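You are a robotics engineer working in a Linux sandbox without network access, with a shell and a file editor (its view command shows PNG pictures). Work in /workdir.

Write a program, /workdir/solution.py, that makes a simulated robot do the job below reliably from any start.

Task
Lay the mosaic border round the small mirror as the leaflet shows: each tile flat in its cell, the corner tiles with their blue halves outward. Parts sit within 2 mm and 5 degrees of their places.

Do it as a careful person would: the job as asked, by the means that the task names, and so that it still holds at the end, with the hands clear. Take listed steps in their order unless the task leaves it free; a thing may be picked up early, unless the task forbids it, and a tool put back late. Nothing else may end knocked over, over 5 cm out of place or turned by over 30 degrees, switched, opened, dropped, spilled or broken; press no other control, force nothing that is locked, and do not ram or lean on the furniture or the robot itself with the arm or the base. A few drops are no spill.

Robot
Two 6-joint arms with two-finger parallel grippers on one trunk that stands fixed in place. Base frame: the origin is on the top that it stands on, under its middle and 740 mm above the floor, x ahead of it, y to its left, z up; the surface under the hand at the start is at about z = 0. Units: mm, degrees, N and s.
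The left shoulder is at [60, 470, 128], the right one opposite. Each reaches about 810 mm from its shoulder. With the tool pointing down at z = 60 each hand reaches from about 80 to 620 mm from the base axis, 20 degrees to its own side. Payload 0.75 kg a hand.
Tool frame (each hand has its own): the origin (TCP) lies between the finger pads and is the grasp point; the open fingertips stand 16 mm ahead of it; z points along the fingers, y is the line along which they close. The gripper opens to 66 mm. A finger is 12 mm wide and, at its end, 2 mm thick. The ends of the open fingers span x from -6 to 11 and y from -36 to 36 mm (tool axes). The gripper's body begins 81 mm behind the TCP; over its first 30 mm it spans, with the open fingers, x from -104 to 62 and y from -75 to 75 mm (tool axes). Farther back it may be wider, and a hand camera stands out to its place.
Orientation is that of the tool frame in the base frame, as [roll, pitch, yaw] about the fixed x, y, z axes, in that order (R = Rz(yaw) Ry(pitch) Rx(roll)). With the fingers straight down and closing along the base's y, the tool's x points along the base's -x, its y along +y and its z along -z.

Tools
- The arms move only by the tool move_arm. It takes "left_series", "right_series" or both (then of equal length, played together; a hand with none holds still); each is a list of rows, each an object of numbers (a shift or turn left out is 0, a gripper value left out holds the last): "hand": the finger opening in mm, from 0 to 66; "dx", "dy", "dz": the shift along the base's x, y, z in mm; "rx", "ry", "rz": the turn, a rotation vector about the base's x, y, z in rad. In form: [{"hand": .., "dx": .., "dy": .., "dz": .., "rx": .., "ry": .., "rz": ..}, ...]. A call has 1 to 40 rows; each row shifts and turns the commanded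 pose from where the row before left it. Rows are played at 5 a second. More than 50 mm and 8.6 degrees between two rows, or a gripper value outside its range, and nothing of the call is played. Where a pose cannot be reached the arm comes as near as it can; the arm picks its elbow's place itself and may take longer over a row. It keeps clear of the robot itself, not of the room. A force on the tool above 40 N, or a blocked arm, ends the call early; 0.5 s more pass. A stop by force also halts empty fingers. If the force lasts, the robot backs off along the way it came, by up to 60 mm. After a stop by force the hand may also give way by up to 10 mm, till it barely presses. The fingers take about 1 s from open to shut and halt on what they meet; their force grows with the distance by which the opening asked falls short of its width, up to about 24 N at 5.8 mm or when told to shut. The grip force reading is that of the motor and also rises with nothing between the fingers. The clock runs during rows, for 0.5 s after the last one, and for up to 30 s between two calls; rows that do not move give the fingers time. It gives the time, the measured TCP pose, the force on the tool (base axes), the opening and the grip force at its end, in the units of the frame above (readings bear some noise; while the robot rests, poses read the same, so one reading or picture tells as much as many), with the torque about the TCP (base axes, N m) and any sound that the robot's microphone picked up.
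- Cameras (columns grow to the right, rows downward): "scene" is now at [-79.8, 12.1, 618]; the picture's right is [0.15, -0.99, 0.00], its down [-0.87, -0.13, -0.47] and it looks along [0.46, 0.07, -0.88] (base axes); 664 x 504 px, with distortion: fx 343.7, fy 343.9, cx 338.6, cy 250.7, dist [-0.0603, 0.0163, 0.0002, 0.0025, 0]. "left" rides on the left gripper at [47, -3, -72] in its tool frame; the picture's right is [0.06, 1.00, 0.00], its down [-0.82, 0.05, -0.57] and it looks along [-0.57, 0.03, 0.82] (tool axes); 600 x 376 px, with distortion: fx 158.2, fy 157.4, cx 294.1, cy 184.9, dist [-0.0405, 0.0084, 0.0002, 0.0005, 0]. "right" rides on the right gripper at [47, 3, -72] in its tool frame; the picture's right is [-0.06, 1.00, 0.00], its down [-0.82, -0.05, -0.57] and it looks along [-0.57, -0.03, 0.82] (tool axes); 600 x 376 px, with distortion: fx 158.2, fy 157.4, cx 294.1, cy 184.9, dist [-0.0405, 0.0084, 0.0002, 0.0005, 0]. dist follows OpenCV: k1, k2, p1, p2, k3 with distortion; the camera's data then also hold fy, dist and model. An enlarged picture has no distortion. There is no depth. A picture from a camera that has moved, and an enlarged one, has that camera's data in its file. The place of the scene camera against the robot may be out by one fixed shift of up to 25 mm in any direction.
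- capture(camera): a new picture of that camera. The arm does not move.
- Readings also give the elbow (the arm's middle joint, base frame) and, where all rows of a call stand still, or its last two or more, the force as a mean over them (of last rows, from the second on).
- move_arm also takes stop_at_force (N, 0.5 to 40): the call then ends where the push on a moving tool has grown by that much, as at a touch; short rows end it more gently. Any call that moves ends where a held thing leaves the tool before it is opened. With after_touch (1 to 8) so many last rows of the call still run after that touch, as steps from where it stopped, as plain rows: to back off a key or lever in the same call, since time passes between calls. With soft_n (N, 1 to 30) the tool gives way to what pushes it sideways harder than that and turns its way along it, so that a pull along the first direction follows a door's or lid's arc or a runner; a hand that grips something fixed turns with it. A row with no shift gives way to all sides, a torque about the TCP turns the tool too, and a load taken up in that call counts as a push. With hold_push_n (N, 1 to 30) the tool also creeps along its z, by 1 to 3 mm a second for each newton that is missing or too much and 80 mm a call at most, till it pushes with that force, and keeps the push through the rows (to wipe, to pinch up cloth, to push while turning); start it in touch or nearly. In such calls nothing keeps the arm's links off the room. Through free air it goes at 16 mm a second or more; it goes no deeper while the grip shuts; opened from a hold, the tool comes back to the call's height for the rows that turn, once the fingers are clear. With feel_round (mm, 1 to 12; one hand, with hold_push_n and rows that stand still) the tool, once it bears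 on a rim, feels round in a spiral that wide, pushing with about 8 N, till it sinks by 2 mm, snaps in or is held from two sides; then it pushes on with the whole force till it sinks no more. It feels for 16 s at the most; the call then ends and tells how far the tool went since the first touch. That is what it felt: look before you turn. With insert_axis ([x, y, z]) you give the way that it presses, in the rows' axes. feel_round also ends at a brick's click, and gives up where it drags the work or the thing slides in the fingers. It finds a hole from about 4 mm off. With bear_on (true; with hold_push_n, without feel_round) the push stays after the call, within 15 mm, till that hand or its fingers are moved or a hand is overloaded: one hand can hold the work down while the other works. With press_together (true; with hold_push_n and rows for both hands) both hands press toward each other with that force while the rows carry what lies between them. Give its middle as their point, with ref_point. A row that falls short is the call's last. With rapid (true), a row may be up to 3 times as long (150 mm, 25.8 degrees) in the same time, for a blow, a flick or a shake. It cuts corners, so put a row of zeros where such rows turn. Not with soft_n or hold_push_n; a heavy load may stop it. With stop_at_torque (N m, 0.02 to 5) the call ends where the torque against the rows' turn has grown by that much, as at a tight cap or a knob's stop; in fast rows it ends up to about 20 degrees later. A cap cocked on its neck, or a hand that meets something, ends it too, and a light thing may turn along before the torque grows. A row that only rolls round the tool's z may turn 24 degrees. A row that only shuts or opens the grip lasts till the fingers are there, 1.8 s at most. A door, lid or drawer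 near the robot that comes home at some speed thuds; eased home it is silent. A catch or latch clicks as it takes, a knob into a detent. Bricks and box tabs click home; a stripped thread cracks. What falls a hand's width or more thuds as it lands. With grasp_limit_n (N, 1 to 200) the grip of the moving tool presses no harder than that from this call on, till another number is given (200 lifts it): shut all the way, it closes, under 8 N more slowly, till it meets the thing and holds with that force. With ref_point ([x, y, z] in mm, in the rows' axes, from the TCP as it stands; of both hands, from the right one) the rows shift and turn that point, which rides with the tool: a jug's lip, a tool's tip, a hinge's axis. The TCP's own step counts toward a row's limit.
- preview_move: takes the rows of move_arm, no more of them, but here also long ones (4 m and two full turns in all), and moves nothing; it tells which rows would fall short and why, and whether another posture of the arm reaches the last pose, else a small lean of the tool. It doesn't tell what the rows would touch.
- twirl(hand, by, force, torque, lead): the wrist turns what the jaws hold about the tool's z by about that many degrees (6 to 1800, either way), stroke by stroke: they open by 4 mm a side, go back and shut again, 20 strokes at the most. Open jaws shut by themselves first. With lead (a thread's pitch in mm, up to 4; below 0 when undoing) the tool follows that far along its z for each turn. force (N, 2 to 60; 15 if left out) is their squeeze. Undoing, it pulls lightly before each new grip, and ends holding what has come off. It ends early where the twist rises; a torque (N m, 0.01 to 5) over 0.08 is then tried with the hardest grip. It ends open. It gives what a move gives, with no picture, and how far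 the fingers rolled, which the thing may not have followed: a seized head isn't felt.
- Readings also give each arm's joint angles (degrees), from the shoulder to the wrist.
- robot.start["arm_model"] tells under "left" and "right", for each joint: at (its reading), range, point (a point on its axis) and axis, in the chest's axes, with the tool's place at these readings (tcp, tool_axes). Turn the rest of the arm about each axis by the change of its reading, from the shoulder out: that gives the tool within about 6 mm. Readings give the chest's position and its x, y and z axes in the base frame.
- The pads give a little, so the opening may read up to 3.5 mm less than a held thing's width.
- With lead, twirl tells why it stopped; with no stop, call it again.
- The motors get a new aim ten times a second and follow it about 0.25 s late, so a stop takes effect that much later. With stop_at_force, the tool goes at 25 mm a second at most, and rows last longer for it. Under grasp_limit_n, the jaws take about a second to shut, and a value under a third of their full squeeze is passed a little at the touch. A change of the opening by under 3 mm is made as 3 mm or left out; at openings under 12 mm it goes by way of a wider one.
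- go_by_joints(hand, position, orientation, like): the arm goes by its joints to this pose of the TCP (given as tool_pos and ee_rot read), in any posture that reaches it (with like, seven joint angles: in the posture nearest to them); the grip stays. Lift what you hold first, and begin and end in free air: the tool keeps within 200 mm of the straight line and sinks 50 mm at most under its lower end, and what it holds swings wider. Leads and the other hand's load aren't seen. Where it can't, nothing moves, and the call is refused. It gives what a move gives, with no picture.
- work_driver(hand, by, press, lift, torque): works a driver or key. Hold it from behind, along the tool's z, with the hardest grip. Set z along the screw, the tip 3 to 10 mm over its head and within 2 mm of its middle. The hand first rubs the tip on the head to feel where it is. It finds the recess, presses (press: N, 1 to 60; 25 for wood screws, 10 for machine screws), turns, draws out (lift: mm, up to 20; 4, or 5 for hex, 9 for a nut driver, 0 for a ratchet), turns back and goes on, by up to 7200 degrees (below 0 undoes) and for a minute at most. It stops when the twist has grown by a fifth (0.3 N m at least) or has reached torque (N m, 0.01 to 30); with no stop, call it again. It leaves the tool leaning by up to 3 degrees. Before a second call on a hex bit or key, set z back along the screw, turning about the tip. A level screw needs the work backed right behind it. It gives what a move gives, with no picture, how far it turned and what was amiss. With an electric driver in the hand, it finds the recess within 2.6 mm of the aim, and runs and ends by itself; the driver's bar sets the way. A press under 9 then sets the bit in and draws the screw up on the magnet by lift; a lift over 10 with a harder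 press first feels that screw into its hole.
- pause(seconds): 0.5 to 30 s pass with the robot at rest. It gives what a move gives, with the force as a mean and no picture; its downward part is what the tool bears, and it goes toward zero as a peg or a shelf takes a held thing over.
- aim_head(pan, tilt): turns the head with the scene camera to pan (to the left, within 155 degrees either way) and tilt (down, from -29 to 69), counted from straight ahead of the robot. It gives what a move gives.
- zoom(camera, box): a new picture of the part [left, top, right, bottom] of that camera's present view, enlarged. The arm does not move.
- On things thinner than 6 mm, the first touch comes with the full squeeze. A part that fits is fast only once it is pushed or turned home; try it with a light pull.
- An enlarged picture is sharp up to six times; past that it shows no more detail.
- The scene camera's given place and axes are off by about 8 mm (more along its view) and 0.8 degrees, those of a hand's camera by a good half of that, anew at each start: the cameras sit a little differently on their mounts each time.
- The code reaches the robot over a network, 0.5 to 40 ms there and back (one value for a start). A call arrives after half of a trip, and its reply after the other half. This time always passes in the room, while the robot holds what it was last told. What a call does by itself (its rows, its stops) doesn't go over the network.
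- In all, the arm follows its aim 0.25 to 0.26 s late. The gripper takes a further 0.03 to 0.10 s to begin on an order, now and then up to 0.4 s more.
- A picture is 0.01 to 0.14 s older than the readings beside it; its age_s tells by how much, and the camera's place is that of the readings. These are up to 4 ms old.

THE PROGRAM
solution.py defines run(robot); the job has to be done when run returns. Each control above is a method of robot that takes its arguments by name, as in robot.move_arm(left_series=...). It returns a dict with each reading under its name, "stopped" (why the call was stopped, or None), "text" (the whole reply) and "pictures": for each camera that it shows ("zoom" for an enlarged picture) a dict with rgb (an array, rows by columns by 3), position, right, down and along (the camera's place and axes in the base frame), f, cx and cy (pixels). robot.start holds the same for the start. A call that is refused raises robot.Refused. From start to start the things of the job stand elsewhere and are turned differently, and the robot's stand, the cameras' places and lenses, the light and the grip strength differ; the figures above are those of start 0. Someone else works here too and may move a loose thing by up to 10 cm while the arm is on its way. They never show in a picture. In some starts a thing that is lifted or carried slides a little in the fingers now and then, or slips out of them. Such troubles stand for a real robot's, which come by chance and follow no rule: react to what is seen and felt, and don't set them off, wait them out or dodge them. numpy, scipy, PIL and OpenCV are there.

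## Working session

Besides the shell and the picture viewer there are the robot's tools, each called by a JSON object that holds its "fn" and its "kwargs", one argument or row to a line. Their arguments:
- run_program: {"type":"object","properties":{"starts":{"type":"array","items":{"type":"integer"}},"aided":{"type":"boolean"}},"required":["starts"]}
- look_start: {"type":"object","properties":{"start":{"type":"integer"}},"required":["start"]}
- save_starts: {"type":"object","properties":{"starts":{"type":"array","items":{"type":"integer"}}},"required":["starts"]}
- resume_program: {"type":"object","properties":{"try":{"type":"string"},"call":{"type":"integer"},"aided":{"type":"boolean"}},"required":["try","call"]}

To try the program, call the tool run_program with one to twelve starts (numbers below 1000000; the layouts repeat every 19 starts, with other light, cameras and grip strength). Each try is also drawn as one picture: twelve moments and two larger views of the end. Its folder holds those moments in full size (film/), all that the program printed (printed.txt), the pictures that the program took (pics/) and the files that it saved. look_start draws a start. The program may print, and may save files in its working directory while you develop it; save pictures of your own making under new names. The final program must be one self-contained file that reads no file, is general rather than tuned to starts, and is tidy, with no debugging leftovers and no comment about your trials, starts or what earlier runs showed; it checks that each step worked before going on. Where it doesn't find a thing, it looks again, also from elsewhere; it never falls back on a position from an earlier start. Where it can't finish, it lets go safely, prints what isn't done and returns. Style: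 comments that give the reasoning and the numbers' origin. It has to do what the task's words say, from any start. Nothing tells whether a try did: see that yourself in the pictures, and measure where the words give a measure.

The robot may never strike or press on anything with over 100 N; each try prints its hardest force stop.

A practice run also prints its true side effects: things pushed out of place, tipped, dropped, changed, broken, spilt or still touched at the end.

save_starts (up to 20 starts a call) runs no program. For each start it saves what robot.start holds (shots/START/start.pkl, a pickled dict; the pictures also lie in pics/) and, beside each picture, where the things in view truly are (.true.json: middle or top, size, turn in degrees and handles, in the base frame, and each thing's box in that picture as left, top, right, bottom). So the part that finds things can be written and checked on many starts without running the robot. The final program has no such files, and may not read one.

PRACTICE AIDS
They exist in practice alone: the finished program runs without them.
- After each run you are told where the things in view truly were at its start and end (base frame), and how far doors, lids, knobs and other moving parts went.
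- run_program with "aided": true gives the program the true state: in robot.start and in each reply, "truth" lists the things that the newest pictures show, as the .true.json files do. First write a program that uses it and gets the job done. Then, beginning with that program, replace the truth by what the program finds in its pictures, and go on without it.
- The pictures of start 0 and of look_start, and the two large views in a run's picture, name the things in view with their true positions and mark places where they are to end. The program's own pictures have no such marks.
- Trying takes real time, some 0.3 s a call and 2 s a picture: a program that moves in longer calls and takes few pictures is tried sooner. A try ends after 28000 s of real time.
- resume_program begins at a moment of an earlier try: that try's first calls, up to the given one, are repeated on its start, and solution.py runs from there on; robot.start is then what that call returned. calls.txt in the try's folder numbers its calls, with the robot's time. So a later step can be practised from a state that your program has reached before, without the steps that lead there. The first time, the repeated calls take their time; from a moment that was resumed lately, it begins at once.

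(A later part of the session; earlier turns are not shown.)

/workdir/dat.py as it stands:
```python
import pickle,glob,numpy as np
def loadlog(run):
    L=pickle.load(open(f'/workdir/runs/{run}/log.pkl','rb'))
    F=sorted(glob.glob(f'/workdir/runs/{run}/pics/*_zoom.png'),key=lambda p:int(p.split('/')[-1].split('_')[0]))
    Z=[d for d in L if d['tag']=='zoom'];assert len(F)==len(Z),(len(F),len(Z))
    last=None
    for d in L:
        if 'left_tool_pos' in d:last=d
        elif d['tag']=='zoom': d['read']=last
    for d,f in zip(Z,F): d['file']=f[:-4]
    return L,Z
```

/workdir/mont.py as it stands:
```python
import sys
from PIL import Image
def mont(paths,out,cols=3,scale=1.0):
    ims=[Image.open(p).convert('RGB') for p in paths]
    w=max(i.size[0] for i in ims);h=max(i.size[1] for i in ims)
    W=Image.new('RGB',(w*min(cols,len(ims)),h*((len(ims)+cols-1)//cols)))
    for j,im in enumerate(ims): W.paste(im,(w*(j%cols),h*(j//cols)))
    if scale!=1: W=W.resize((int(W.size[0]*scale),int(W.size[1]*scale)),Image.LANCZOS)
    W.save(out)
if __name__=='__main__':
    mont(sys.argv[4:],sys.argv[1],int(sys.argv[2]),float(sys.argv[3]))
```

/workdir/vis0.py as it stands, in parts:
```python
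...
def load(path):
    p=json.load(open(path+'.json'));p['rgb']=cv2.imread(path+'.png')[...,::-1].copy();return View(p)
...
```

View /tmp/a.png

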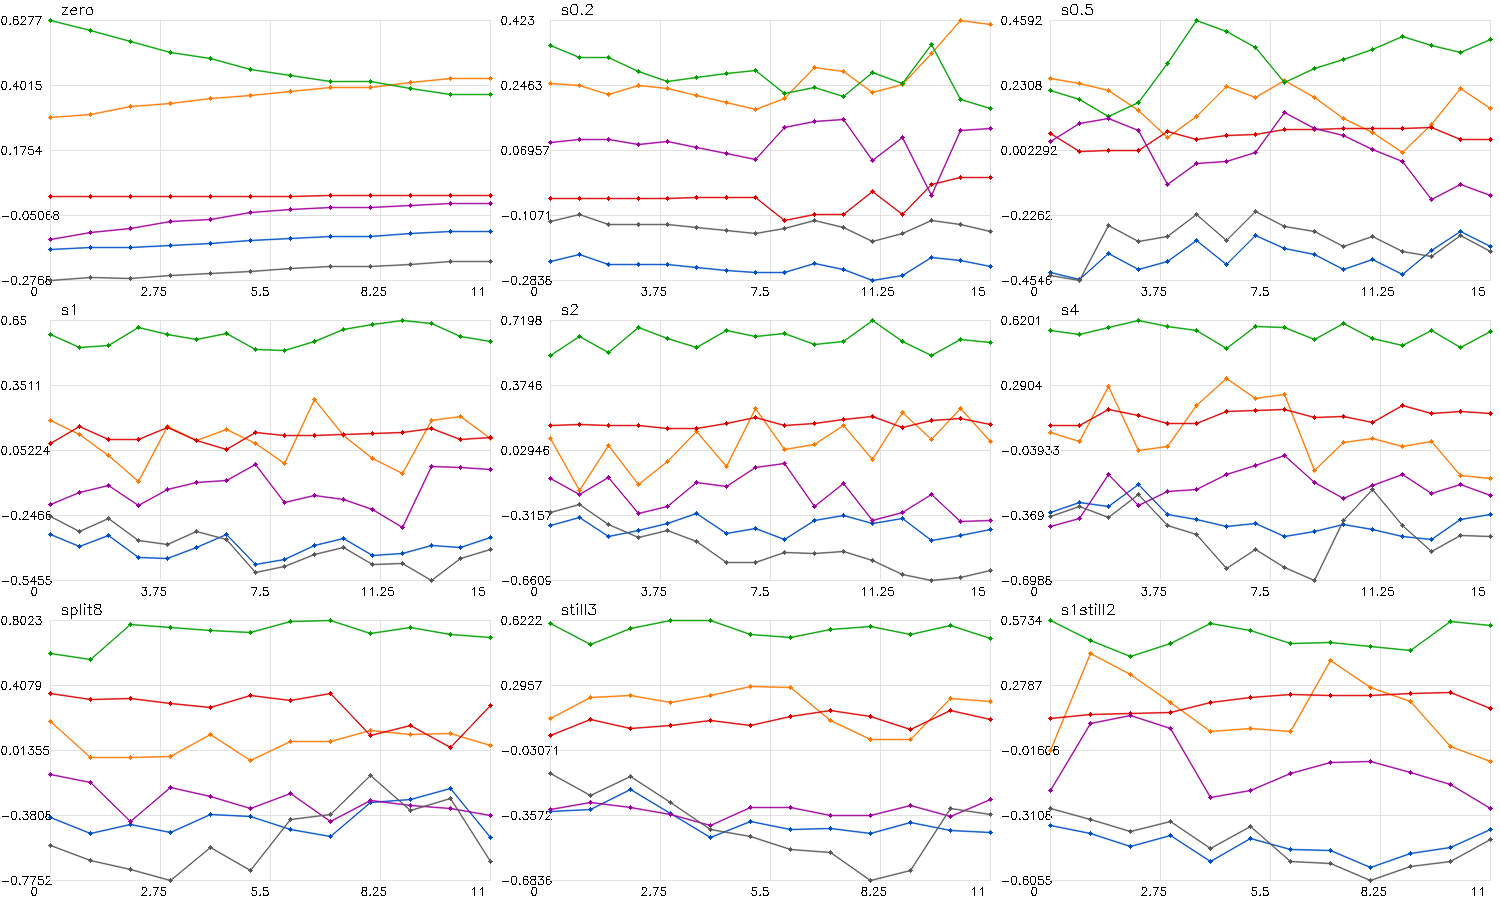

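```bash
mkdir -p /workdir/src; cd /workdir
cat > src/a_geo.py <<'EOF'
import cv2
import numpy as np
from scipy.spatial.transform import Rotation

X, Y, Z = np.eye(3)


def rot(vector):
    """Rotation matrix of a rotation vector in radians."""
    return cv2.Rodrigues(np.asarray(vector, float))[0]


def rotvec(matrix):
    return Rotation.from_matrix(matrix[:3, :3]).as_rotvec()


def pose(place=(0, 0, 0), turn=np.eye(3)):
    frame = np.eye(4)
    frame[:3, :3], frame[:3, 3] = turn, place
    return frame


def flat(x, y, z, yaw=0.0):
    """A level frame, turned by yaw degrees."""
    return pose((x, y, z), rot(Z * np.radians(yaw)))


def nudge(step):
    """The frame of a small shift (mm) and turn (rad)."""
    return pose(step[:3], rot(step[3:6]))


def inv(frame):
    return pose(-frame[:3, :3].T @ frame[:3, 3], frame[:3, :3].T)


def apply(frame, points):
    return np.asarray(points, float) @ frame[:3, :3].T + frame[:3, 3]


def gap(a, b):
    """Shift and turn that lead from frame a to frame b, in a's axes."""
    between = inv(a) @ b
    return np.r_[between[:3, 3], rotvec(between)]


def unit(vectors):
    return vectors / np.maximum(np.linalg.norm(vectors, axis=-1, keepdims=True), 1e-9)


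def yaw_of(frame):
    return np.degrees(np.arctan2(frame[1, 0] - frame[0, 1], frame[0, 0] + frame[1, 1]))


def tilt_of(frame):
    return np.degrees(np.arccos(np.clip(abs(frame[2, 2]), 0, 1)))


def wrap(angle, period=360.0):
    return (angle + period / 2) % period - period / 2


# The tool pointing straight down, fingers closing along y, hand camera on the -x side.
DOWN = pose(turn=np.diag([-1.0, 1.0, -1.0]))
EOF
cat > src/b_arm.py <<'EOF'


class Trouble(Exception):
    """A step has failed in a way that the caller may try again."""


class Arm:
    """One arm, steered in joint angles (degrees) so that each joint's friction can be allowed for."""

    JOINTS = [0, 1, 3, 4, 5, 6]  # the third of the seven readings is a joint that this arm lacks

    def __init__(self, robot, name):
        self.robot, self.name = robot, name
        self.side = 1 if name == "left" else -1
        model, chest = robot.start["arm_model"][name], np.array(robot.start["chest position"])
        self.at = np.array(model["at"])[self.JOINTS]
        self.points = np.array(model["point"])[self.JOINTS] + chest
        self.axes = unit(np.array(model["axis"])[self.JOINTS])
        self.tool = pose(model["tcp"] + chest, Rotation.from_matrix(np.array(model["tool_axes"]).T).as_matrix())
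        self.shoulder = self.points[1]
        self.drift = np.zeros(6)
        self.aim = self.aim_q = None
        self.read(robot.start)

    def chain(self, q):
        """Tool pose for these angles, with the joints' axes and a point on each."""
        frame, axes, points = np.eye(4), np.empty((6, 3)), np.empty((6, 3))
        for i, angle in enumerate(np.radians(q - self.at)):
            axes[i], points[i] = frame[:3, :3] @ self.axes[i], apply(frame, self.points[i])
            turn = rot(self.axes[i] * angle)
            frame = frame @ pose(self.points[i] - turn @ self.points[i], turn)
        return frame @ self.tool, axes, points

    def fk(self, q):
        return self.chain(q)[0]

    def jacobian(self, q):
        """Tool pose, and its motion (mm, rad; base axes) for one degree of each joint."""
        frame, axes, points = self.chain(q)
        return frame, np.radians(np.vstack([np.cross(axes, frame[:3, 3] - points).T, axes.T]))

    def ik(self, goal, q=None):
        """Angles for a tool pose, near q or else with the elbow up; None if out of reach."""
        fresh = q is None
        if fresh:
            out = goal[:3, 3] - 190 * goal[:3, 2] - self.shoulder
            swing = np.degrees(np.arctan2(-self.side * out[1], out[0]))
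            q = np.array([swing, 10, 90, 0, 80, swing + self.side * yaw_of(goal @ DOWN)])
        for _ in range(25):
            frame, jac = self.jacobian(q)
            step = np.linalg.solve(jac, np.r_[goal[:3, 3] - frame[:3, 3], rotvec(goal @ frame.T * 1 if False else goal[:3, :3] @ frame[:3, :3].T)])
            q = q + step * min(1.0, 20 / max(abs(step).max(), 1e-9))
            if abs(step).max() < 1e-3:
                if fresh:
                    q[5] = wrap(q[5])
                return q
        return None

    def room(self, q):
        """How many degrees these angles stay within what the arm may safely do."""
        if q is None:
            return -99.0
        elbow_out = self.side * self.chain(q)[2][2, 1] - abs(self.shoulder[1])
        return min(q[2] - 27, 119 - q[4], q[4] - 20, 169 - abs(q[5]), 60 - abs(q[3]), (35 - elbow_out) / 5)

    def read(self, reply):
        self.reply = reply
        name = self.name
        self.pose = pose(reply[name + "_tool_pos"],
                         Rotation.from_euler("xyz", reply[name + "_ee_rot"], degrees=True).as_matrix())
        rough = np.array(reply[name + "_joint angles"], float)[self.JOINTS]
        fine = self.ik(self.pose, rough)
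        self.q = rough if fine is None else fine
        self.opening = reply[name + "_opening"]

    def band(self, q):
        """Middle and half width of each joint's dead band: where it rests, less where it is told to be."""
        reach = np.linalg.norm((self.chain(q)[2][4] - self.shoulder)[:2])
        middle = np.array([0, 0.003 * reach, 0.35, 0, 0.03, 0])
        return middle + self.drift, np.array([0.15, 0.25 + 0.002 * reach, 0.3, 0.1, 0.17, 0.2])

    def anchor(self, goal):
        """Go to a pose in free air by an absolute move, after which the commanded pose is known."""
        q = self.ik(goal)
        self.read(self.robot.go_by_joints(hand=self.name, position=goal[:3, 3].tolist(),
                                          orientation=Rotation.from_matrix(goal[:3, :3]).as_euler("xyz", degrees=True).tolist(),
                                          like=np.insert(q, 2, 0).tolist()))
        self.aim, self.aim_q, self.drift = goal, q, np.zeros(6)

    def follow(self, path, grip=None, **options):
        """Play a list of joint angles. Each joint is led by its dead band on the side it moves to."""
        rows, before, start = [], self.q, self.q
        way = np.zeros(6)
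        for q in path:
            moving = abs(q - before) > 0.01
            way = np.where(moving, np.sign(q - before), way)
            middle, half = self.band(q)
            aim_q = q - middle + way * half
            aim = self.fk(aim_q)
            shift, turn = aim[:3, 3] - self.aim[:3, 3], rotvec(aim[:3, :3] @ self.aim[:3, :3].T)
            parts = int(max(np.linalg.norm(shift) / 49.5, np.linalg.norm(turn) / 0.149)) + 1
            rows += [dict(zip(("dx", "dy", "dz", "rx", "ry", "rz"), (np.r_[shift, turn] / parts).tolist()))
                     for _ in range(parts)]
            self.aim, self.aim_q, before = aim, aim_q, q
        if grip is not None:
            rows[0]["hand"] = float(grip)
        for first in range(0, len(rows), 40):
            reply = self.robot.move_arm(**{self.name + "_series": rows[first:first + 40]}, **options)
            self.read(reply)
            if reply["stopped"] or "out of reach" in reply["text"]:
                raise Trouble(reply["stopped"] or "out of reach")
        return way

    def line(self, start, goal, speed=40.0):
        """Joint angles along a straight line of the tool, at most speed mm and 8 degrees apart."""
        a, b = self.fk(start)[:3, 3], self.fk(goal)[:3, 3]
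        swing = abs((goal - start)[5] - (goal - start)[0]) + abs((goal - start)[3]) + abs((goal - start)[[1, 2, 4]].sum())
        count = int(max(np.linalg.norm(b - a) / speed, swing / 8)) + 1
        path = []
        for share in np.arange(1, count) / count:
            seed = start + share * (goal - start)
            q = self.ik(pose(a + share * (b - a), self.fk(seed)[:3, :3]), seed)
            path.append(seed if q is None else q)
        return path + [goal]
EOF
sed -i 's/rotvec(goal @ frame.T \* 1 if False else goal\[:3, :3\] @ frame\[:3, :3\].T)/rotvec(goal[:3, :3] @ frame[:3, :3].T)/' src/b_arm.py
cat > src/x_log.py <<'EOF'


import pickle
class Spy:
    """dev only: records every call"""
    def __init__(s,robot):
        s._r=robot; s.start=robot.start; s.Refused=robot.Refused; s.log=[]; s.truth={}; s.note={}
        s._rec('start',{},robot.start)
    def _rec(s,name,kw,r):
        d={a:b for a,b in r.items() if a not in('text','pictures')}
        d['tag']=name; d['kw']=kw; d['n']=len(s.log); d.update(s.note); s.log.append(d)
        for t in r.get('truth') or []: s.truth[(t['name'],tuple(t['centre']))]=t
        if r.get('stopped') or 'out of reach' in r['text'] or 'leant' in r['text']: print('TROUBLE',d['n'],r['text'][-300:])
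    def __getattr__(s,name):
        def f(**kw):
            r=getattr(s._r,name)(**kw); s._rec(name,kw,r); return r
        return f
    def mark(s,**k): s.log[-1].update(k)
    def save(s): pickle.dump(s.log,open('log.pkl','wb'))
EOF
cat > src/exp1.py <<'EOF'


def run(robot):
    robot=Spy(robot); rng=np.random.default_rng(int(robot.start['left_tool_pos'][1]*10))
    arms=[Arm(robot,h) for h in('left','right')]
    for a in arms: a.anchor(flat(380,a.side*400,240)@DOWN)
    def go(a,x,y,z,yaw=0,tilt=(0,0),grip=None):
        q=a.ik(flat(x,y,z,yaw)@pose(turn=rot(np.radians([*tilt,0])))@DOWN)
        if a.room(q)<0: return False
        p=a.line(a.q,q)
        if len(p)>1: p=p[:-1]+[p[-1]*.8+p[-2]*.2,p[-1]]
        q0=a.q.copy(); way=a.follow(p,grip=grip); robot.mark(hand=a.name,goal=q,q=a.q,aim_q=a.aim_q,way=way,q0=q0); return True
    def zoom(a,box,**k):
        robot.zoom(camera=a.name,box=box); robot.mark(hand=a.name,box=box,q=a.q,opening=a.opening,**k)
    try:
      for a in arms:
        sg=a.side
        for x,y in((380,220),(230,200),(260,60)):
            if go(a,x,sg*y,270):
                zoom(a,[0,0,600,376],kind='survey'); zoom(a,[130,0,470,213],kind='survey')
        B=[t for t in robot.truth.values() if 'board' in t['name']][0]['centre']
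        for k,(dx,dy,z,yaw) in enumerate(((0,0,160,0),(-50,50,100,0),(50,50,100,0),(0,60,70,-90),(-40,20,120,-90),(0,-20,70,-160),(0,30,120,90),(-60,-30,70,0),(-40,130,150,0),(0,60,65,0))):
            p=np.array([B[0]+dx,B[1]+sg*dy]);sh=a.shoulder[:2];d=np.linalg.norm(p-sh)
            if d>560:p=sh+(p-sh)*560/d
            if go(a,*p,z,sg*yaw):
                zoom(a,[0,0,600,376],kind='board'); zoom(a,[150,0,450,188],kind='board')
        go(a,B[0]-10,B[1]+sg*62,110,0)
        for o in (66,45,20,0):
            a.follow([a.q]*3,grip=o); zoom(a,[215,110,375,210],kind='finger')
        a.follow([a.q],grip=50)
        for t in list(robot.truth.values()):
            c=t['centre']
            if 'tile' not in t['name'] or c[1]*sg<0: continue
            yaw=(t['yaw']+45)%90-45
            if c[0]>400: yaw-=sg*90
            if not go(a,c[0],c[1],90,yaw): print('skip',c); continue
            zoom(a,[190,30,410,168],kind='tile',tile=t)
            if t['tilt']>5 or rng.random()<0.25:
                go(a,c[0],c[1],60,yaw)
                zoom(a,[205,70,385,183],kind='tile',tile=t)
                go(a,c[0],c[1],90,yaw)
        go(a,380,sg*400,240,grip=66)
    except Trouble as e: print('trouble',e)
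    robot.save()
EOF
cat src/a_geo.py src/b_arm.py src/x_log.py src/exp1.py > solution.py
```

```text
(no output)
```

{"fn": "run_program", "kwargs": {
  "starts": [0,18,3,10,15,12],
  "aided": true
}}

```text
start 0: the program ran to its end; ended at 120 s after 142 calls; force stops 0; side effects: none; picture: runs/008_start0/film.png
truly, at the start (base frame, mm): small mirror board middle [290.0, 13.0, 17.0], turned -2.0 degrees; two-colour corner tile middle [210.0, 333.0, 13.0], turned -26.0 degrees; two-colour corner tile middle [405.0, -213.0, 16.0], turned -91.0 degrees; two-colour corner tile middle [447.0, -58.0, 16.0], turned -11.0 degrees; two-colour corner tile middle [388.0, 337.0, 14.0], turned 45.0 degrees; teal mosaic tile middle [422.0, 227.0, 16.0], turned -138.0 degrees; yellow mosaic tile middle [235.0, 216.0, 16.0], turned 108.0 degrees; blue mosaic tile middle [441.0, -157.0, 16.0], turned -62.0 degrees; teal mosaic tile middle [206.0, -204.0, 12.0], turned 80.0 degrees; yellow mosaic tile middle [384.0, -159.0, 16.0], turned 46.0 degrees; blue mosaic tile middle [216.0, 283.0, 16.0], turned -5.0 degrees; white mosaic tile middle [427.0, 146.0, 16.0], turned 113.0 degrees; teal mosaic tile middle [311.0, -291.0, 16.0], turned -50.0 degrees; yellow mosaic tile middle [265.0, -129.0, 16.0], turned 63.0 degrees; blue mosaic tile middle [335.0, 229.0, 16.0], turned -86.0 degrees; teal mosaic tile middle [335.0, 163.0, 16.0], turned -99.0 degrees
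truly, at the end (base frame, mm): small mirror board middle [290.0, 13.0, 17.0], turned -2.0 degrees; two-colour corner tile middle [210.0, 333.0, 13.0], turned -26.0 degrees; two-colour corner tile middle [405.0, -213.0, 16.0], turned -91.0 degrees; two-colour corner tile middle [447.0, -58.0, 16.0], turned -11.0 degrees; two-colour corner tile middle [388.0, 337.0, 14.0], turned 45.0 degrees; teal mosaic tile middle [422.0, 227.0, 16.0], turned -138.0 degrees; yellow mosaic tile middle [235.0, 216.0, 16.0], turned 108.0 degrees; blue mosaic tile middle [441.0, -157.0, 16.0], turned -62.0 degrees; teal mosaic tile middle [206.0, -204.0, 12.0], turned 80.0 degrees; yellow mosaic tile middle [384.0, -159.0, 16.0], turned 46.0 degrees; blue mosaic tile middle [216.0, 283.0, 16.0], turned -5.0 degrees; white mosaic tile middle [427.0, 146.0, 16.0], turned 113.0 degrees; teal mosaic tile middle [311.0, -291.0, 16.0], turned -50.0 degrees; yellow mosaic tile middle [265.0, -129.0, 16.0], turned 63.0 degrees; blue mosaic tile middle [335.0, 229.0, 16.0], turned -86.0 degrees; teal mosaic tile middle [335.0, 163.0, 16.0], turned -99.0 degrees
skip [210.0, 333.0, 13.0]

start 18: the program ran to its end; ended at 132 s after 148 calls; force stops 0; side effects: none; picture: runs/008_start18/film.png
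truly, at the start (base frame, mm): small mirror board middle [197.0, 24.0, 16.0], turned -170.0 degrees; two-colour corner tile middle [248.0, 262.0, 16.0], turned 173.0 degrees; two-colour corner tile middle [382.0, -215.0, 16.0], turned -110.0 degrees; two-colour corner tile middle [427.0, -99.0, 16.0], turned 118.0 degrees; two-colour corner tile middle [361.0, 340.0, 12.0], turned 2.0 degrees; teal mosaic tile middle [414.0, 210.0, 16.0], turned 106.0 degrees; yellow mosaic tile middle [208.0, 318.0, 12.0], turned 95.0 degrees; blue mosaic tile middle [405.0, -147.0, 16.0], turned 172.0 degrees; teal mosaic tile middle [439.0, -242.0, 16.0], turned -1.0 degrees; yellow mosaic tile middle [378.0, 83.0, 16.0], turned -151.0 degrees; blue mosaic tile middle [241.0, 204.0, 16.0], turned 57.0 degrees; white mosaic tile middle [432.0, 49.0, 16.0], turned -115.0 degrees; teal mosaic tile middle [291.0, -220.0, 16.0], turned 136.0 degrees; yellow mosaic tile middle [283.0, -123.0, 16.0], turned 149.0 degrees; blue mosaic tile middle [428.0, -27.0, 16.0], turned 97.0 degrees; teal mosaic tile middle [335.0, 163.0, 16.0], turned -99.0 degrees
truly, at the end (base frame, mm): small mirror board middle [197.0, 24.0, 16.0], turned -170.0 degrees; two-colour corner tile middle [248.0, 262.0, 16.0], turned 173.0 degrees; two-colour corner tile middle [382.0, -215.0, 16.0], turned -110.0 degrees; two-colour corner tile middle [427.0, -99.0, 16.0], turned 118.0 degrees; two-colour corner tile middle [361.0, 340.0, 12.0], turned 2.0 degrees; teal mosaic tile middle [414.0, 210.0, 16.0], turned 106.0 degrees; yellow mosaic tile middle [208.0, 318.0, 12.0], turned 95.0 degrees; blue mosaic tile middle [405.0, -147.0, 16.0], turned 172.0 degrees; teal mosaic tile middle [439.0, -242.0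, 16.0], turned -1.0 degrees; yellow mosaic tile middle [378.0, 83.0, 16.0], turned -151.0 degrees; blue mosaic tile middle [241.0, 204.0, 16.0], turned 57.0 degrees; white mosaic tile middle [432.0, 49.0, 16.0], turned -115.0 degrees; teal mosaic tile middle [291.0, -220.0, 16.0], turned 136.0 degrees; yellow mosaic tile middle [283.0, -123.0, 16.0], turned 149.0 degrees; blue mosaic tile middle [428.0, -27.0, 16.0], turned 97.0 degrees; teal mosaic tile middle [335.0, 163.0, 16.0], turned -99.0 degrees
skip [208.0, 318.0, 12.0]

start 3: the program ran to its end; ended at 129 s after 141 calls; force stops 0; side effects: none; picture: runs/008_start3/film.png
truly, at the start (base frame, mm): small mirror board middle [335.0, 58.0, 17.0], turned -90.0 degrees; two-colour corner tile middle [381.0, 369.0, 16.0], turned 59.0 degrees; two-colour corner tile middle [405.0, -163.0, 16.0], turned -91.0 degrees; two-colour corner tile middle [335.0, -163.0, 16.0], turned -81.0 degrees; two-colour corner tile middle [209.0, 364.0, 13.0], turned 165.0 degrees; teal mosaic tile middle [412.0, 202.0, 16.0], turned 2.0 degrees; yellow mosaic tile middle [218.0, 286.0, 16.0], turned -56.0 degrees; blue mosaic tile middle [423.0, -73.0, 16.0], turned 126.0 degrees; teal mosaic tile middle [405.0, -229.0, 16.0], turned 86.0 degrees; yellow mosaic tile middle [327.0, 224.0, 16.0], turned -35.0 degrees; blue mosaic tile middle [312.0, 359.0, 16.0], turned 108.0 degrees; white mosaic tile middle [450.0, 264.0, 16.0], turned -1.0 degrees; teal mosaic tile middle [204.0, -245.0, 11.0], turned 103.0 degrees; yellow mosaic tile middle [211.0, 67.0, 14.0], turned 161.0 degrees; blue mosaic tile middle [335.0, 279.0, 16.0], turned -86.0 degrees; yellow mosaic tile middle [210.0, -30.0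, 13.0], turned 87.0 degrees
truly, at the end (base frame, mm): small mirror board middle [335.0, 58.0, 17.0], turned -90.0 degrees; two-colour corner tile middle [381.0, 369.0, 16.0], turned 59.0 degrees; two-colour corner tile middle [405.0, -163.0, 16.0], turned -91.0 degrees; two-colour corner tile middle [335.0, -163.0, 16.0], turned -81.0 degrees; two-colour corner tile middle [209.0, 364.0, 13.0], turned 165.0 degrees; teal mosaic tile middle [412.0, 202.0, 16.0], turned 2.0 degrees; yellow mosaic tile middle [218.0, 286.0, 16.0], turned -56.0 degrees; blue mosaic tile middle [423.0, -73.0, 16.0], turned 126.0 degrees; teal mosaic tile middle [405.0, -229.0, 16.0], turned 86.0 degrees; yellow mosaic tile middle [327.0, 224.0, 16.0], turned -35.0 degrees; blue mosaic tile middle [312.0, 359.0, 16.0], turned 108.0 degrees; white mosaic tile middle [450.0, 264.0, 16.0], turned -1.0 degrees; teal mosaic tile middle [204.0, -245.0, 11.0], turned 103.0 degrees; yellow mosaic tile middle [211.0, 67.0, 14.0], turned 161.0 degrees; blue mosaic tile middle [335.0, 279.0, 16.0], turned -86.0 degrees; yellow mosaic tile middle [210.0, -30.0, 13.0], turned 87.0 degrees
skip [209.0, 364.0, 13.0]

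start 10: the program ran to its end; ended at 144 s after 162 calls; force stops 0; side effects: none; picture: runs/008_start10/film.png
truly, at the start (base frame, mm): small mirror board middle [216.0, -14.0, 17.0], turned -172.0 degrees; two-colour corner tile middle [454.0, 339.0, 13.0], turned 153.0 degrees; two-colour corner tile middle [405.0, -213.0, 16.0], turned -91.0 degrees; two-colour corner tile middle [332.0, -181.0, 16.0], turned 5.0 degrees; two-colour corner tile middle [256.0, 330.0, 16.0], turned 121.0 degrees; teal mosaic tile middle [333.0, 214.0, 16.0], turned -79.0 degrees; yellow mosaic tile middle [333.0, 324.0, 16.0], turned 49.0 degrees; blue mosaic tile middle [386.0, -137.0, 16.0], turned 145.0 degrees; teal mosaic tile middle [434.0, -312.0, 16.0], turned 89.0 degrees; yellow mosaic tile middle [305.0, 140.0, 16.0], turned -33.0 degrees; blue mosaic tile middle [252.0, 185.0, 16.0], turned -84.0 degrees; white mosaic tile middle [405.0, 163.0, 16.0], turned 7.0 degrees; teal mosaic tile middle [314.0, -266.0, 16.0], turned -47.0 degrees; yellow mosaic tile middle [384.0, 23.0, 16.0], turned -148.0 degrees; blue mosaic tile middle [423.0, 87.0, 16.0], turned -39.0 degrees; teal mosaic tile middle [203.0, 139.0, 11.0], turned -79.0 degrees
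truly, at the end (base frame, mm): small mirror board middle [216.0, -14.0, 17.0], turned -172.0 degrees; two-colour corner tile middle [454.0, 339.0, 13.0], turned 153.0 degrees; two-colour corner tile middle [405.0, -213.0, 16.0], turned -91.0 degrees; two-colour corner tile middle [332.0, -181.0, 16.0], turned 5.0 degrees; two-colour corner tile middle [256.0, 330.0, 16.0], turned 121.0 degrees; teal mosaic tile middle [333.0, 214.0, 16.0], turned -79.0 degrees; yellow mosaic tile middle [333.0, 324.0, 16.0], turned 49.0 degrees; blue mosaic tile middle [386.0, -137.0, 16.0], turned 145.0 degrees; teal mosaic tile middle [434.0, -312.0, 16.0], turned 89.0 degrees; yellow mosaic tile middle [305.0, 140.0, 16.0], turned -33.0 degrees; blue mosaic tile middle [252.0, 185.0, 16.0], turned -84.0 degrees; white mosaic tile middle [405.0, 163.0, 16.0], turned 7.0 degrees; teal mosaic tile middle [314.0, -266.0, 16.0], turned -47.0 degrees; yellow mosaic tile middle [384.0, 23.0, 16.0], turned -148.0 degrees; blue mosaic tile middle [423.0, 87.0, 16.0], turned -39.0 degrees; blue mosaic tile middle [229.0, -190.0, 16.0], turned 49.0 degrees

start 15: the program ran to its end; ended at 133 s after 153 calls; force stops 0; side effects: none; picture: runs/008_start15/film.png
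truly, at the start (base frame, mm): small mirror board middle [292.0, 19.0, 17.0], turned -20.0 degrees; two-colour corner tile middle [452.0, 257.0, 16.0], turned -168.0 degrees; two-colour corner tile middle [405.0, -213.0, 16.0], turned -91.0 degrees; two-colour corner tile middle [328.0, -191.0, 16.0], turned 6.0 degrees; two-colour corner tile middle [261.0, 343.0, 12.0], turned -79.0 degrees; teal mosaic tile middle [405.0, 229.0, 16.0], turned 88.0 degrees; yellow mosaic tile middle [347.0, 338.0, 13.0], turned -14.0 degrees; blue mosaic tile middle [429.0, -161.0, 16.0], turned -62.0 degrees; teal mosaic tile middle [448.0, -294.0, 16.0], turned -179.0 degrees; yellow mosaic tile middle [130.0, 157.0, 6.0], turned -2.0 degrees; blue mosaic tile middle [200.0, 259.0, 11.0], turned 105.0 degrees; white mosaic tile middle [420.0, 183.0, 16.0], turned 93.0 degrees; teal mosaic tile middle [207.0, -264.0, 12.0], turned -53.0 degrees; yellow mosaic tile middle [218.0, -142.0, 16.0], turned -170.0 degrees; blue mosaic tile middle [335.0, 229.0, 16.0], turned -86.0 degrees; teal mosaic tile middle [305.0, 162.0, 16.0], turned -157.0 degrees
truly, at the end (base frame, mm): small mirror board middle [292.0, 19.0, 17.0], turned -20.0 degrees; two-colour corner tile middle [452.0, 257.0, 16.0], turned -168.0 degrees; two-colour corner tile middle [405.0, -213.0, 16.0], turned -91.0 degrees; two-colour corner tile middle [328.0, -191.0, 16.0], turned 6.0 degrees; two-colour corner tile middle [261.0, 343.0, 12.0], turned -79.0 degrees; teal mosaic tile middle [405.0, 229.0, 16.0], turned 88.0 degrees; yellow mosaic tile middle [347.0, 338.0, 13.0], turned -14.0 degrees; blue mosaic tile middle [429.0, -161.0, 16.0], turned -62.0 degrees; teal mosaic tile middle [448.0,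 -294.0, 16.0], turned -179.0 degrees; yellow mosaic tile middle [130.0, 157.0, 6.0], turned -2.0 degrees; blue mosaic tile middle [200.0, 259.0, 11.0], turned 105.0 degrees; white mosaic tile middle [420.0, 183.0, 16.0], turned 93.0 degrees; teal mosaic tile middle [207.0, -264.0, 12.0], turned -53.0 degrees; yellow mosaic tile middle [218.0, -142.0, 16.0], turned -170.0 degrees; blue mosaic tile middle [335.0, 229.0, 16.0], turned -86.0 degrees; teal mosaic tile middle [305.0, 162.0, 16.0], turned -157.0 degrees

start 12: the program ran to its end; ended at 118 s after 137 calls; force stops 0; side effects: none; picture: runs/008_start12/film.png
truly, at the start (base frame, mm): small mirror board middle [275.0, 62.0, 17.0], turned -180.0 degrees; two-colour corner tile middle [385.0, 367.0, 16.0], turned 77.0 degrees; two-colour corner tile middle [365.0, -50.0, 16.0], turned 88.0 degrees; two-colour corner tile middle [285.0, -163.0, 16.0], turned -81.0 degrees; two-colour corner tile middle [211.0, 368.0, 16.0], turned -175.0 degrees; teal mosaic tile middle [355.0, 279.0, 16.0], turned 88.0 degrees; yellow mosaic tile middle [307.0, 341.0, 16.0], turned -103.0 degrees; blue mosaic tile middle [351.0, -138.0, 16.0], turned -147.0 degrees; yellow mosaic tile middle [174.0, 185.0, 16.0], turned 3.0 degrees; blue mosaic tile middle [236.0, 266.0, 16.0], turned 42.0 degrees; white mosaic tile middle [398.0, 226.0, 16.0], turned 3.0 degrees; teal mosaic tile middle [357.0, -238.0, 16.0], turned -85.0 degrees; blue mosaic tile middle [285.0, 279.0, 16.0], turned -86.0 degrees; teal mosaic tile middle [296.0, 181.0, 16.0], turned 45.0 degrees; yellow mosaic tile middle [191.0, -112.0, 16.0], turned 139.0 degrees; blue mosaic tile middle [408.0, -223.0, 14.0], turned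 -72.0 degrees
truly, at the end (base frame, mm): small mirror board middle [275.0, 62.0, 17.0], turned -180.0 degrees; two-colour corner tile middle [385.0, 367.0, 16.0], turned 77.0 degrees; two-colour corner tile middle [365.0, -50.0, 16.0], turned 88.0 degrees; two-colour corner tile middle [285.0, -163.0, 16.0], turned -81.0 degrees; two-colour corner tile middle [211.0, 368.0, 16.0], turned -175.0 degrees; teal mosaic tile middle [355.0, 279.0, 16.0], turned 88.0 degrees; yellow mosaic tile middle [307.0, 341.0, 16.0], turned -103.0 degrees; blue mosaic tile middle [351.0, -138.0, 16.0], turned -147.0 degrees; yellow mosaic tile middle [174.0, 185.0, 16.0], turned 3.0 degrees; blue mosaic tile middle [236.0, 266.0, 16.0], turned 42.0 degrees; white mosaic tile middle [398.0, 226.0, 16.0], turned 3.0 degrees; teal mosaic tile middle [357.0, -238.0, 16.0], turned -85.0 degrees; yellow mosaic tile middle [108.0, -99.0, 6.0], turned -35.0 degrees; blue mosaic tile middle [285.0, 279.0, 16.0], turned -86.0 degrees; teal mosaic tile middle [296.0, 181.0, 16.0], turned 45.0 degrees; yellow mosaic tile middle [191.0, -112.0, 16.0], turned 139.0 degrees
skip [211.0, 368.0, 16.0]
```

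```bash
cd /workdir; cat > dat.py <<'EOF'
import pickle,glob,json,numpy as np,cv2
def loadlog(run):
    L=pickle.load(open(f'/workdir/runs/{run}/log.pkl','rb'))
    F=sorted(glob.glob(f'/workdir/runs/{run}/pics/*_zoom.png'),key=lambda p:int(p.split('/')[-1].split('_')[0]))
    Z=[d for d in L if d['tag']=='zoom'];assert len(F)==len(Z),(len(F),len(Z))
    last=None
    for d in L:
        if 'left_tool_pos' in d:last=d
        elif d['tag']=='zoom': d['read']=last
    for d,f in zip(Z,F): d['file']=f[:-4]
    return L,Z
def pic(path):
    if isinstance(path,dict): path=path['file']
    p=json.load(open(path+'.json'));p['rgb']=cv2.imread(path+'.png')[...,::-1].copy();return p
EOF
python3 - <<'EOF'
import sys
sys.path.insert(0,'/workdir')
from mont import mont
from dat import *
np.set_printoptions(precision=2,suppress=True,linewidth=200)
P=[];E=[]
for s in (0,18,3,10,15,12):
    L,Z=loadlog(f'008_start{s}')
    T=[d for d in Z if d.get('kind')=='tile']
    P+=[d['file']+'.png' for d in (T[0],T[3],T[-1],T[-4],T[-7])]
    for h in('left','right'):
        D=[d for d in L if 'goal' in d and d['hand']==h]
        e=np.array([d['q']-d['goal'] for d in D]);w=np.array([d['way'] for d in D])
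        print(s,h,'mean',e.mean(0),'lag',(e*w).mean(0),'sd',e.std(0),'last',e[-6:].mean(0))
mont(P,'/tmp/a.png',5,0.6)
EOF
```

```text
0 left mean [ 0.05 -0.07 -0.14  0.01  0.17  0.07] lag [-0.02  0.02 -0.14  0.04 -0.02 -0.05] sd [0.09 0.14 0.27 0.13 0.2  0.16] last [ 0.1  -0.05 -0.26  0.02  0.26  0.08]
0 right mean [ 0.17 -0.01 -0.12 -0.03  0.07  0.21] lag [-0.07  0.04 -0.21  0.03 -0.11 -0.07] sd [0.14 0.15 0.35 0.1  0.24 0.16] last [ 0.29 -0.04 -0.14 -0.04  0.11  0.24]
18 left mean [-0.22  0.02 -0.03  0.01 -0.03 -0.36] lag [-0.06 -0.01 -0.28  0.04 -0.09 -0.06] sd [0.26 0.22 0.43 0.1  0.28 0.38] last [-0.24  0.09 -0.03  0.05 -0.18 -0.43]
18 right mean [-0.04 -0.18  0.33  0.   -0.2  -0.05] lag [-0.05 -0.09 -0.35  0.02 -0.17 -0.03] sd [0.12 0.28 0.6  0.09 0.38 0.18] last [-0.07 -0.51  0.99  0.01 -0.6  -0.13]
3 left mean [ 0.02 -0.47  0.43 -0.03 -0.03  0.02] lag [ 0.05 -0.05 -0.32 -0.   -0.05  0.04] sd [0.15 0.3  0.53 0.08 0.37 0.24] last [ 0.07 -0.47  0.6  -0.05 -0.11  0.03]
3 right mean [ 0.04 -0.09 -0.21 -0.02  0.21  0.09] lag [-0.04  0.04 -0.04  0.01  0.02 -0.08] sd [0.18 0.35 0.5  0.09 0.38 0.21] last [ 0.13 -0.18 -0.21 -0.02  0.21  0.18]
10 left mean [-0.01  0.04 -0.01  0.02 -0.05  0.01] lag [ 0.01 -0.06 -0.14  0.03 -0.09 -0.05] sd [0.12 0.22 0.29 0.13 0.28 0.21] last [ 0.02 -0.14 -0.    0.07  0.17  0.06]
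10 right mean [-0.04  0.05 -0.12  0.01  0.03 -0.05] lag [ 0.02  0.06 -0.13  0.01 -0.04 -0.05] sd [0.15 0.18 0.27 0.09 0.23 0.22] last [-0.09  0.05 -0.15  0.01  0.06 -0.02]
15 left mean [ 0.08 -0.02 -0.07 -0.08  0.06  0.16] lag [-0.07 -0.13 -0.26 -0.02 -0.09 -0.09] sd [0.22 0.32 0.47 0.11 0.36 0.24] last [ 0.14 -0.05 -0.05 -0.04  0.13  0.29]
15 right mean [ 0.14 -0.16  0.12  0.02 -0.02  0.19] lag [-0.09 -0.05 -0.34  0.02 -0.01  0.02] sd [0.19 0.34 0.71 0.1  0.44 0.2 ] last [ 0.3  -0.19  0.14 -0.    0.01  0.3 ]
12 left mean [-0.02 -0.06 -0.03 -0.04  0.1   0.08] lag [-0.03 -0.06 -0.18  0.04 -0.02 -0.08] sd [0.16 0.2  0.36 0.11 0.24 0.23] last [-0.1  -0.07 -0.03 -0.02  0.09  0.04]
12 right mean [-0.07  0.16  0.   -0.02 -0.19 -0.05] lag [-0.03  0.06 -0.2   0.01 -0.   -0.13] sd [0.19 0.26 0.4  0.12 0.3  0.3 ] last [-0.07  0.26  0.09 -0.04 -0.38  0.  ]
```

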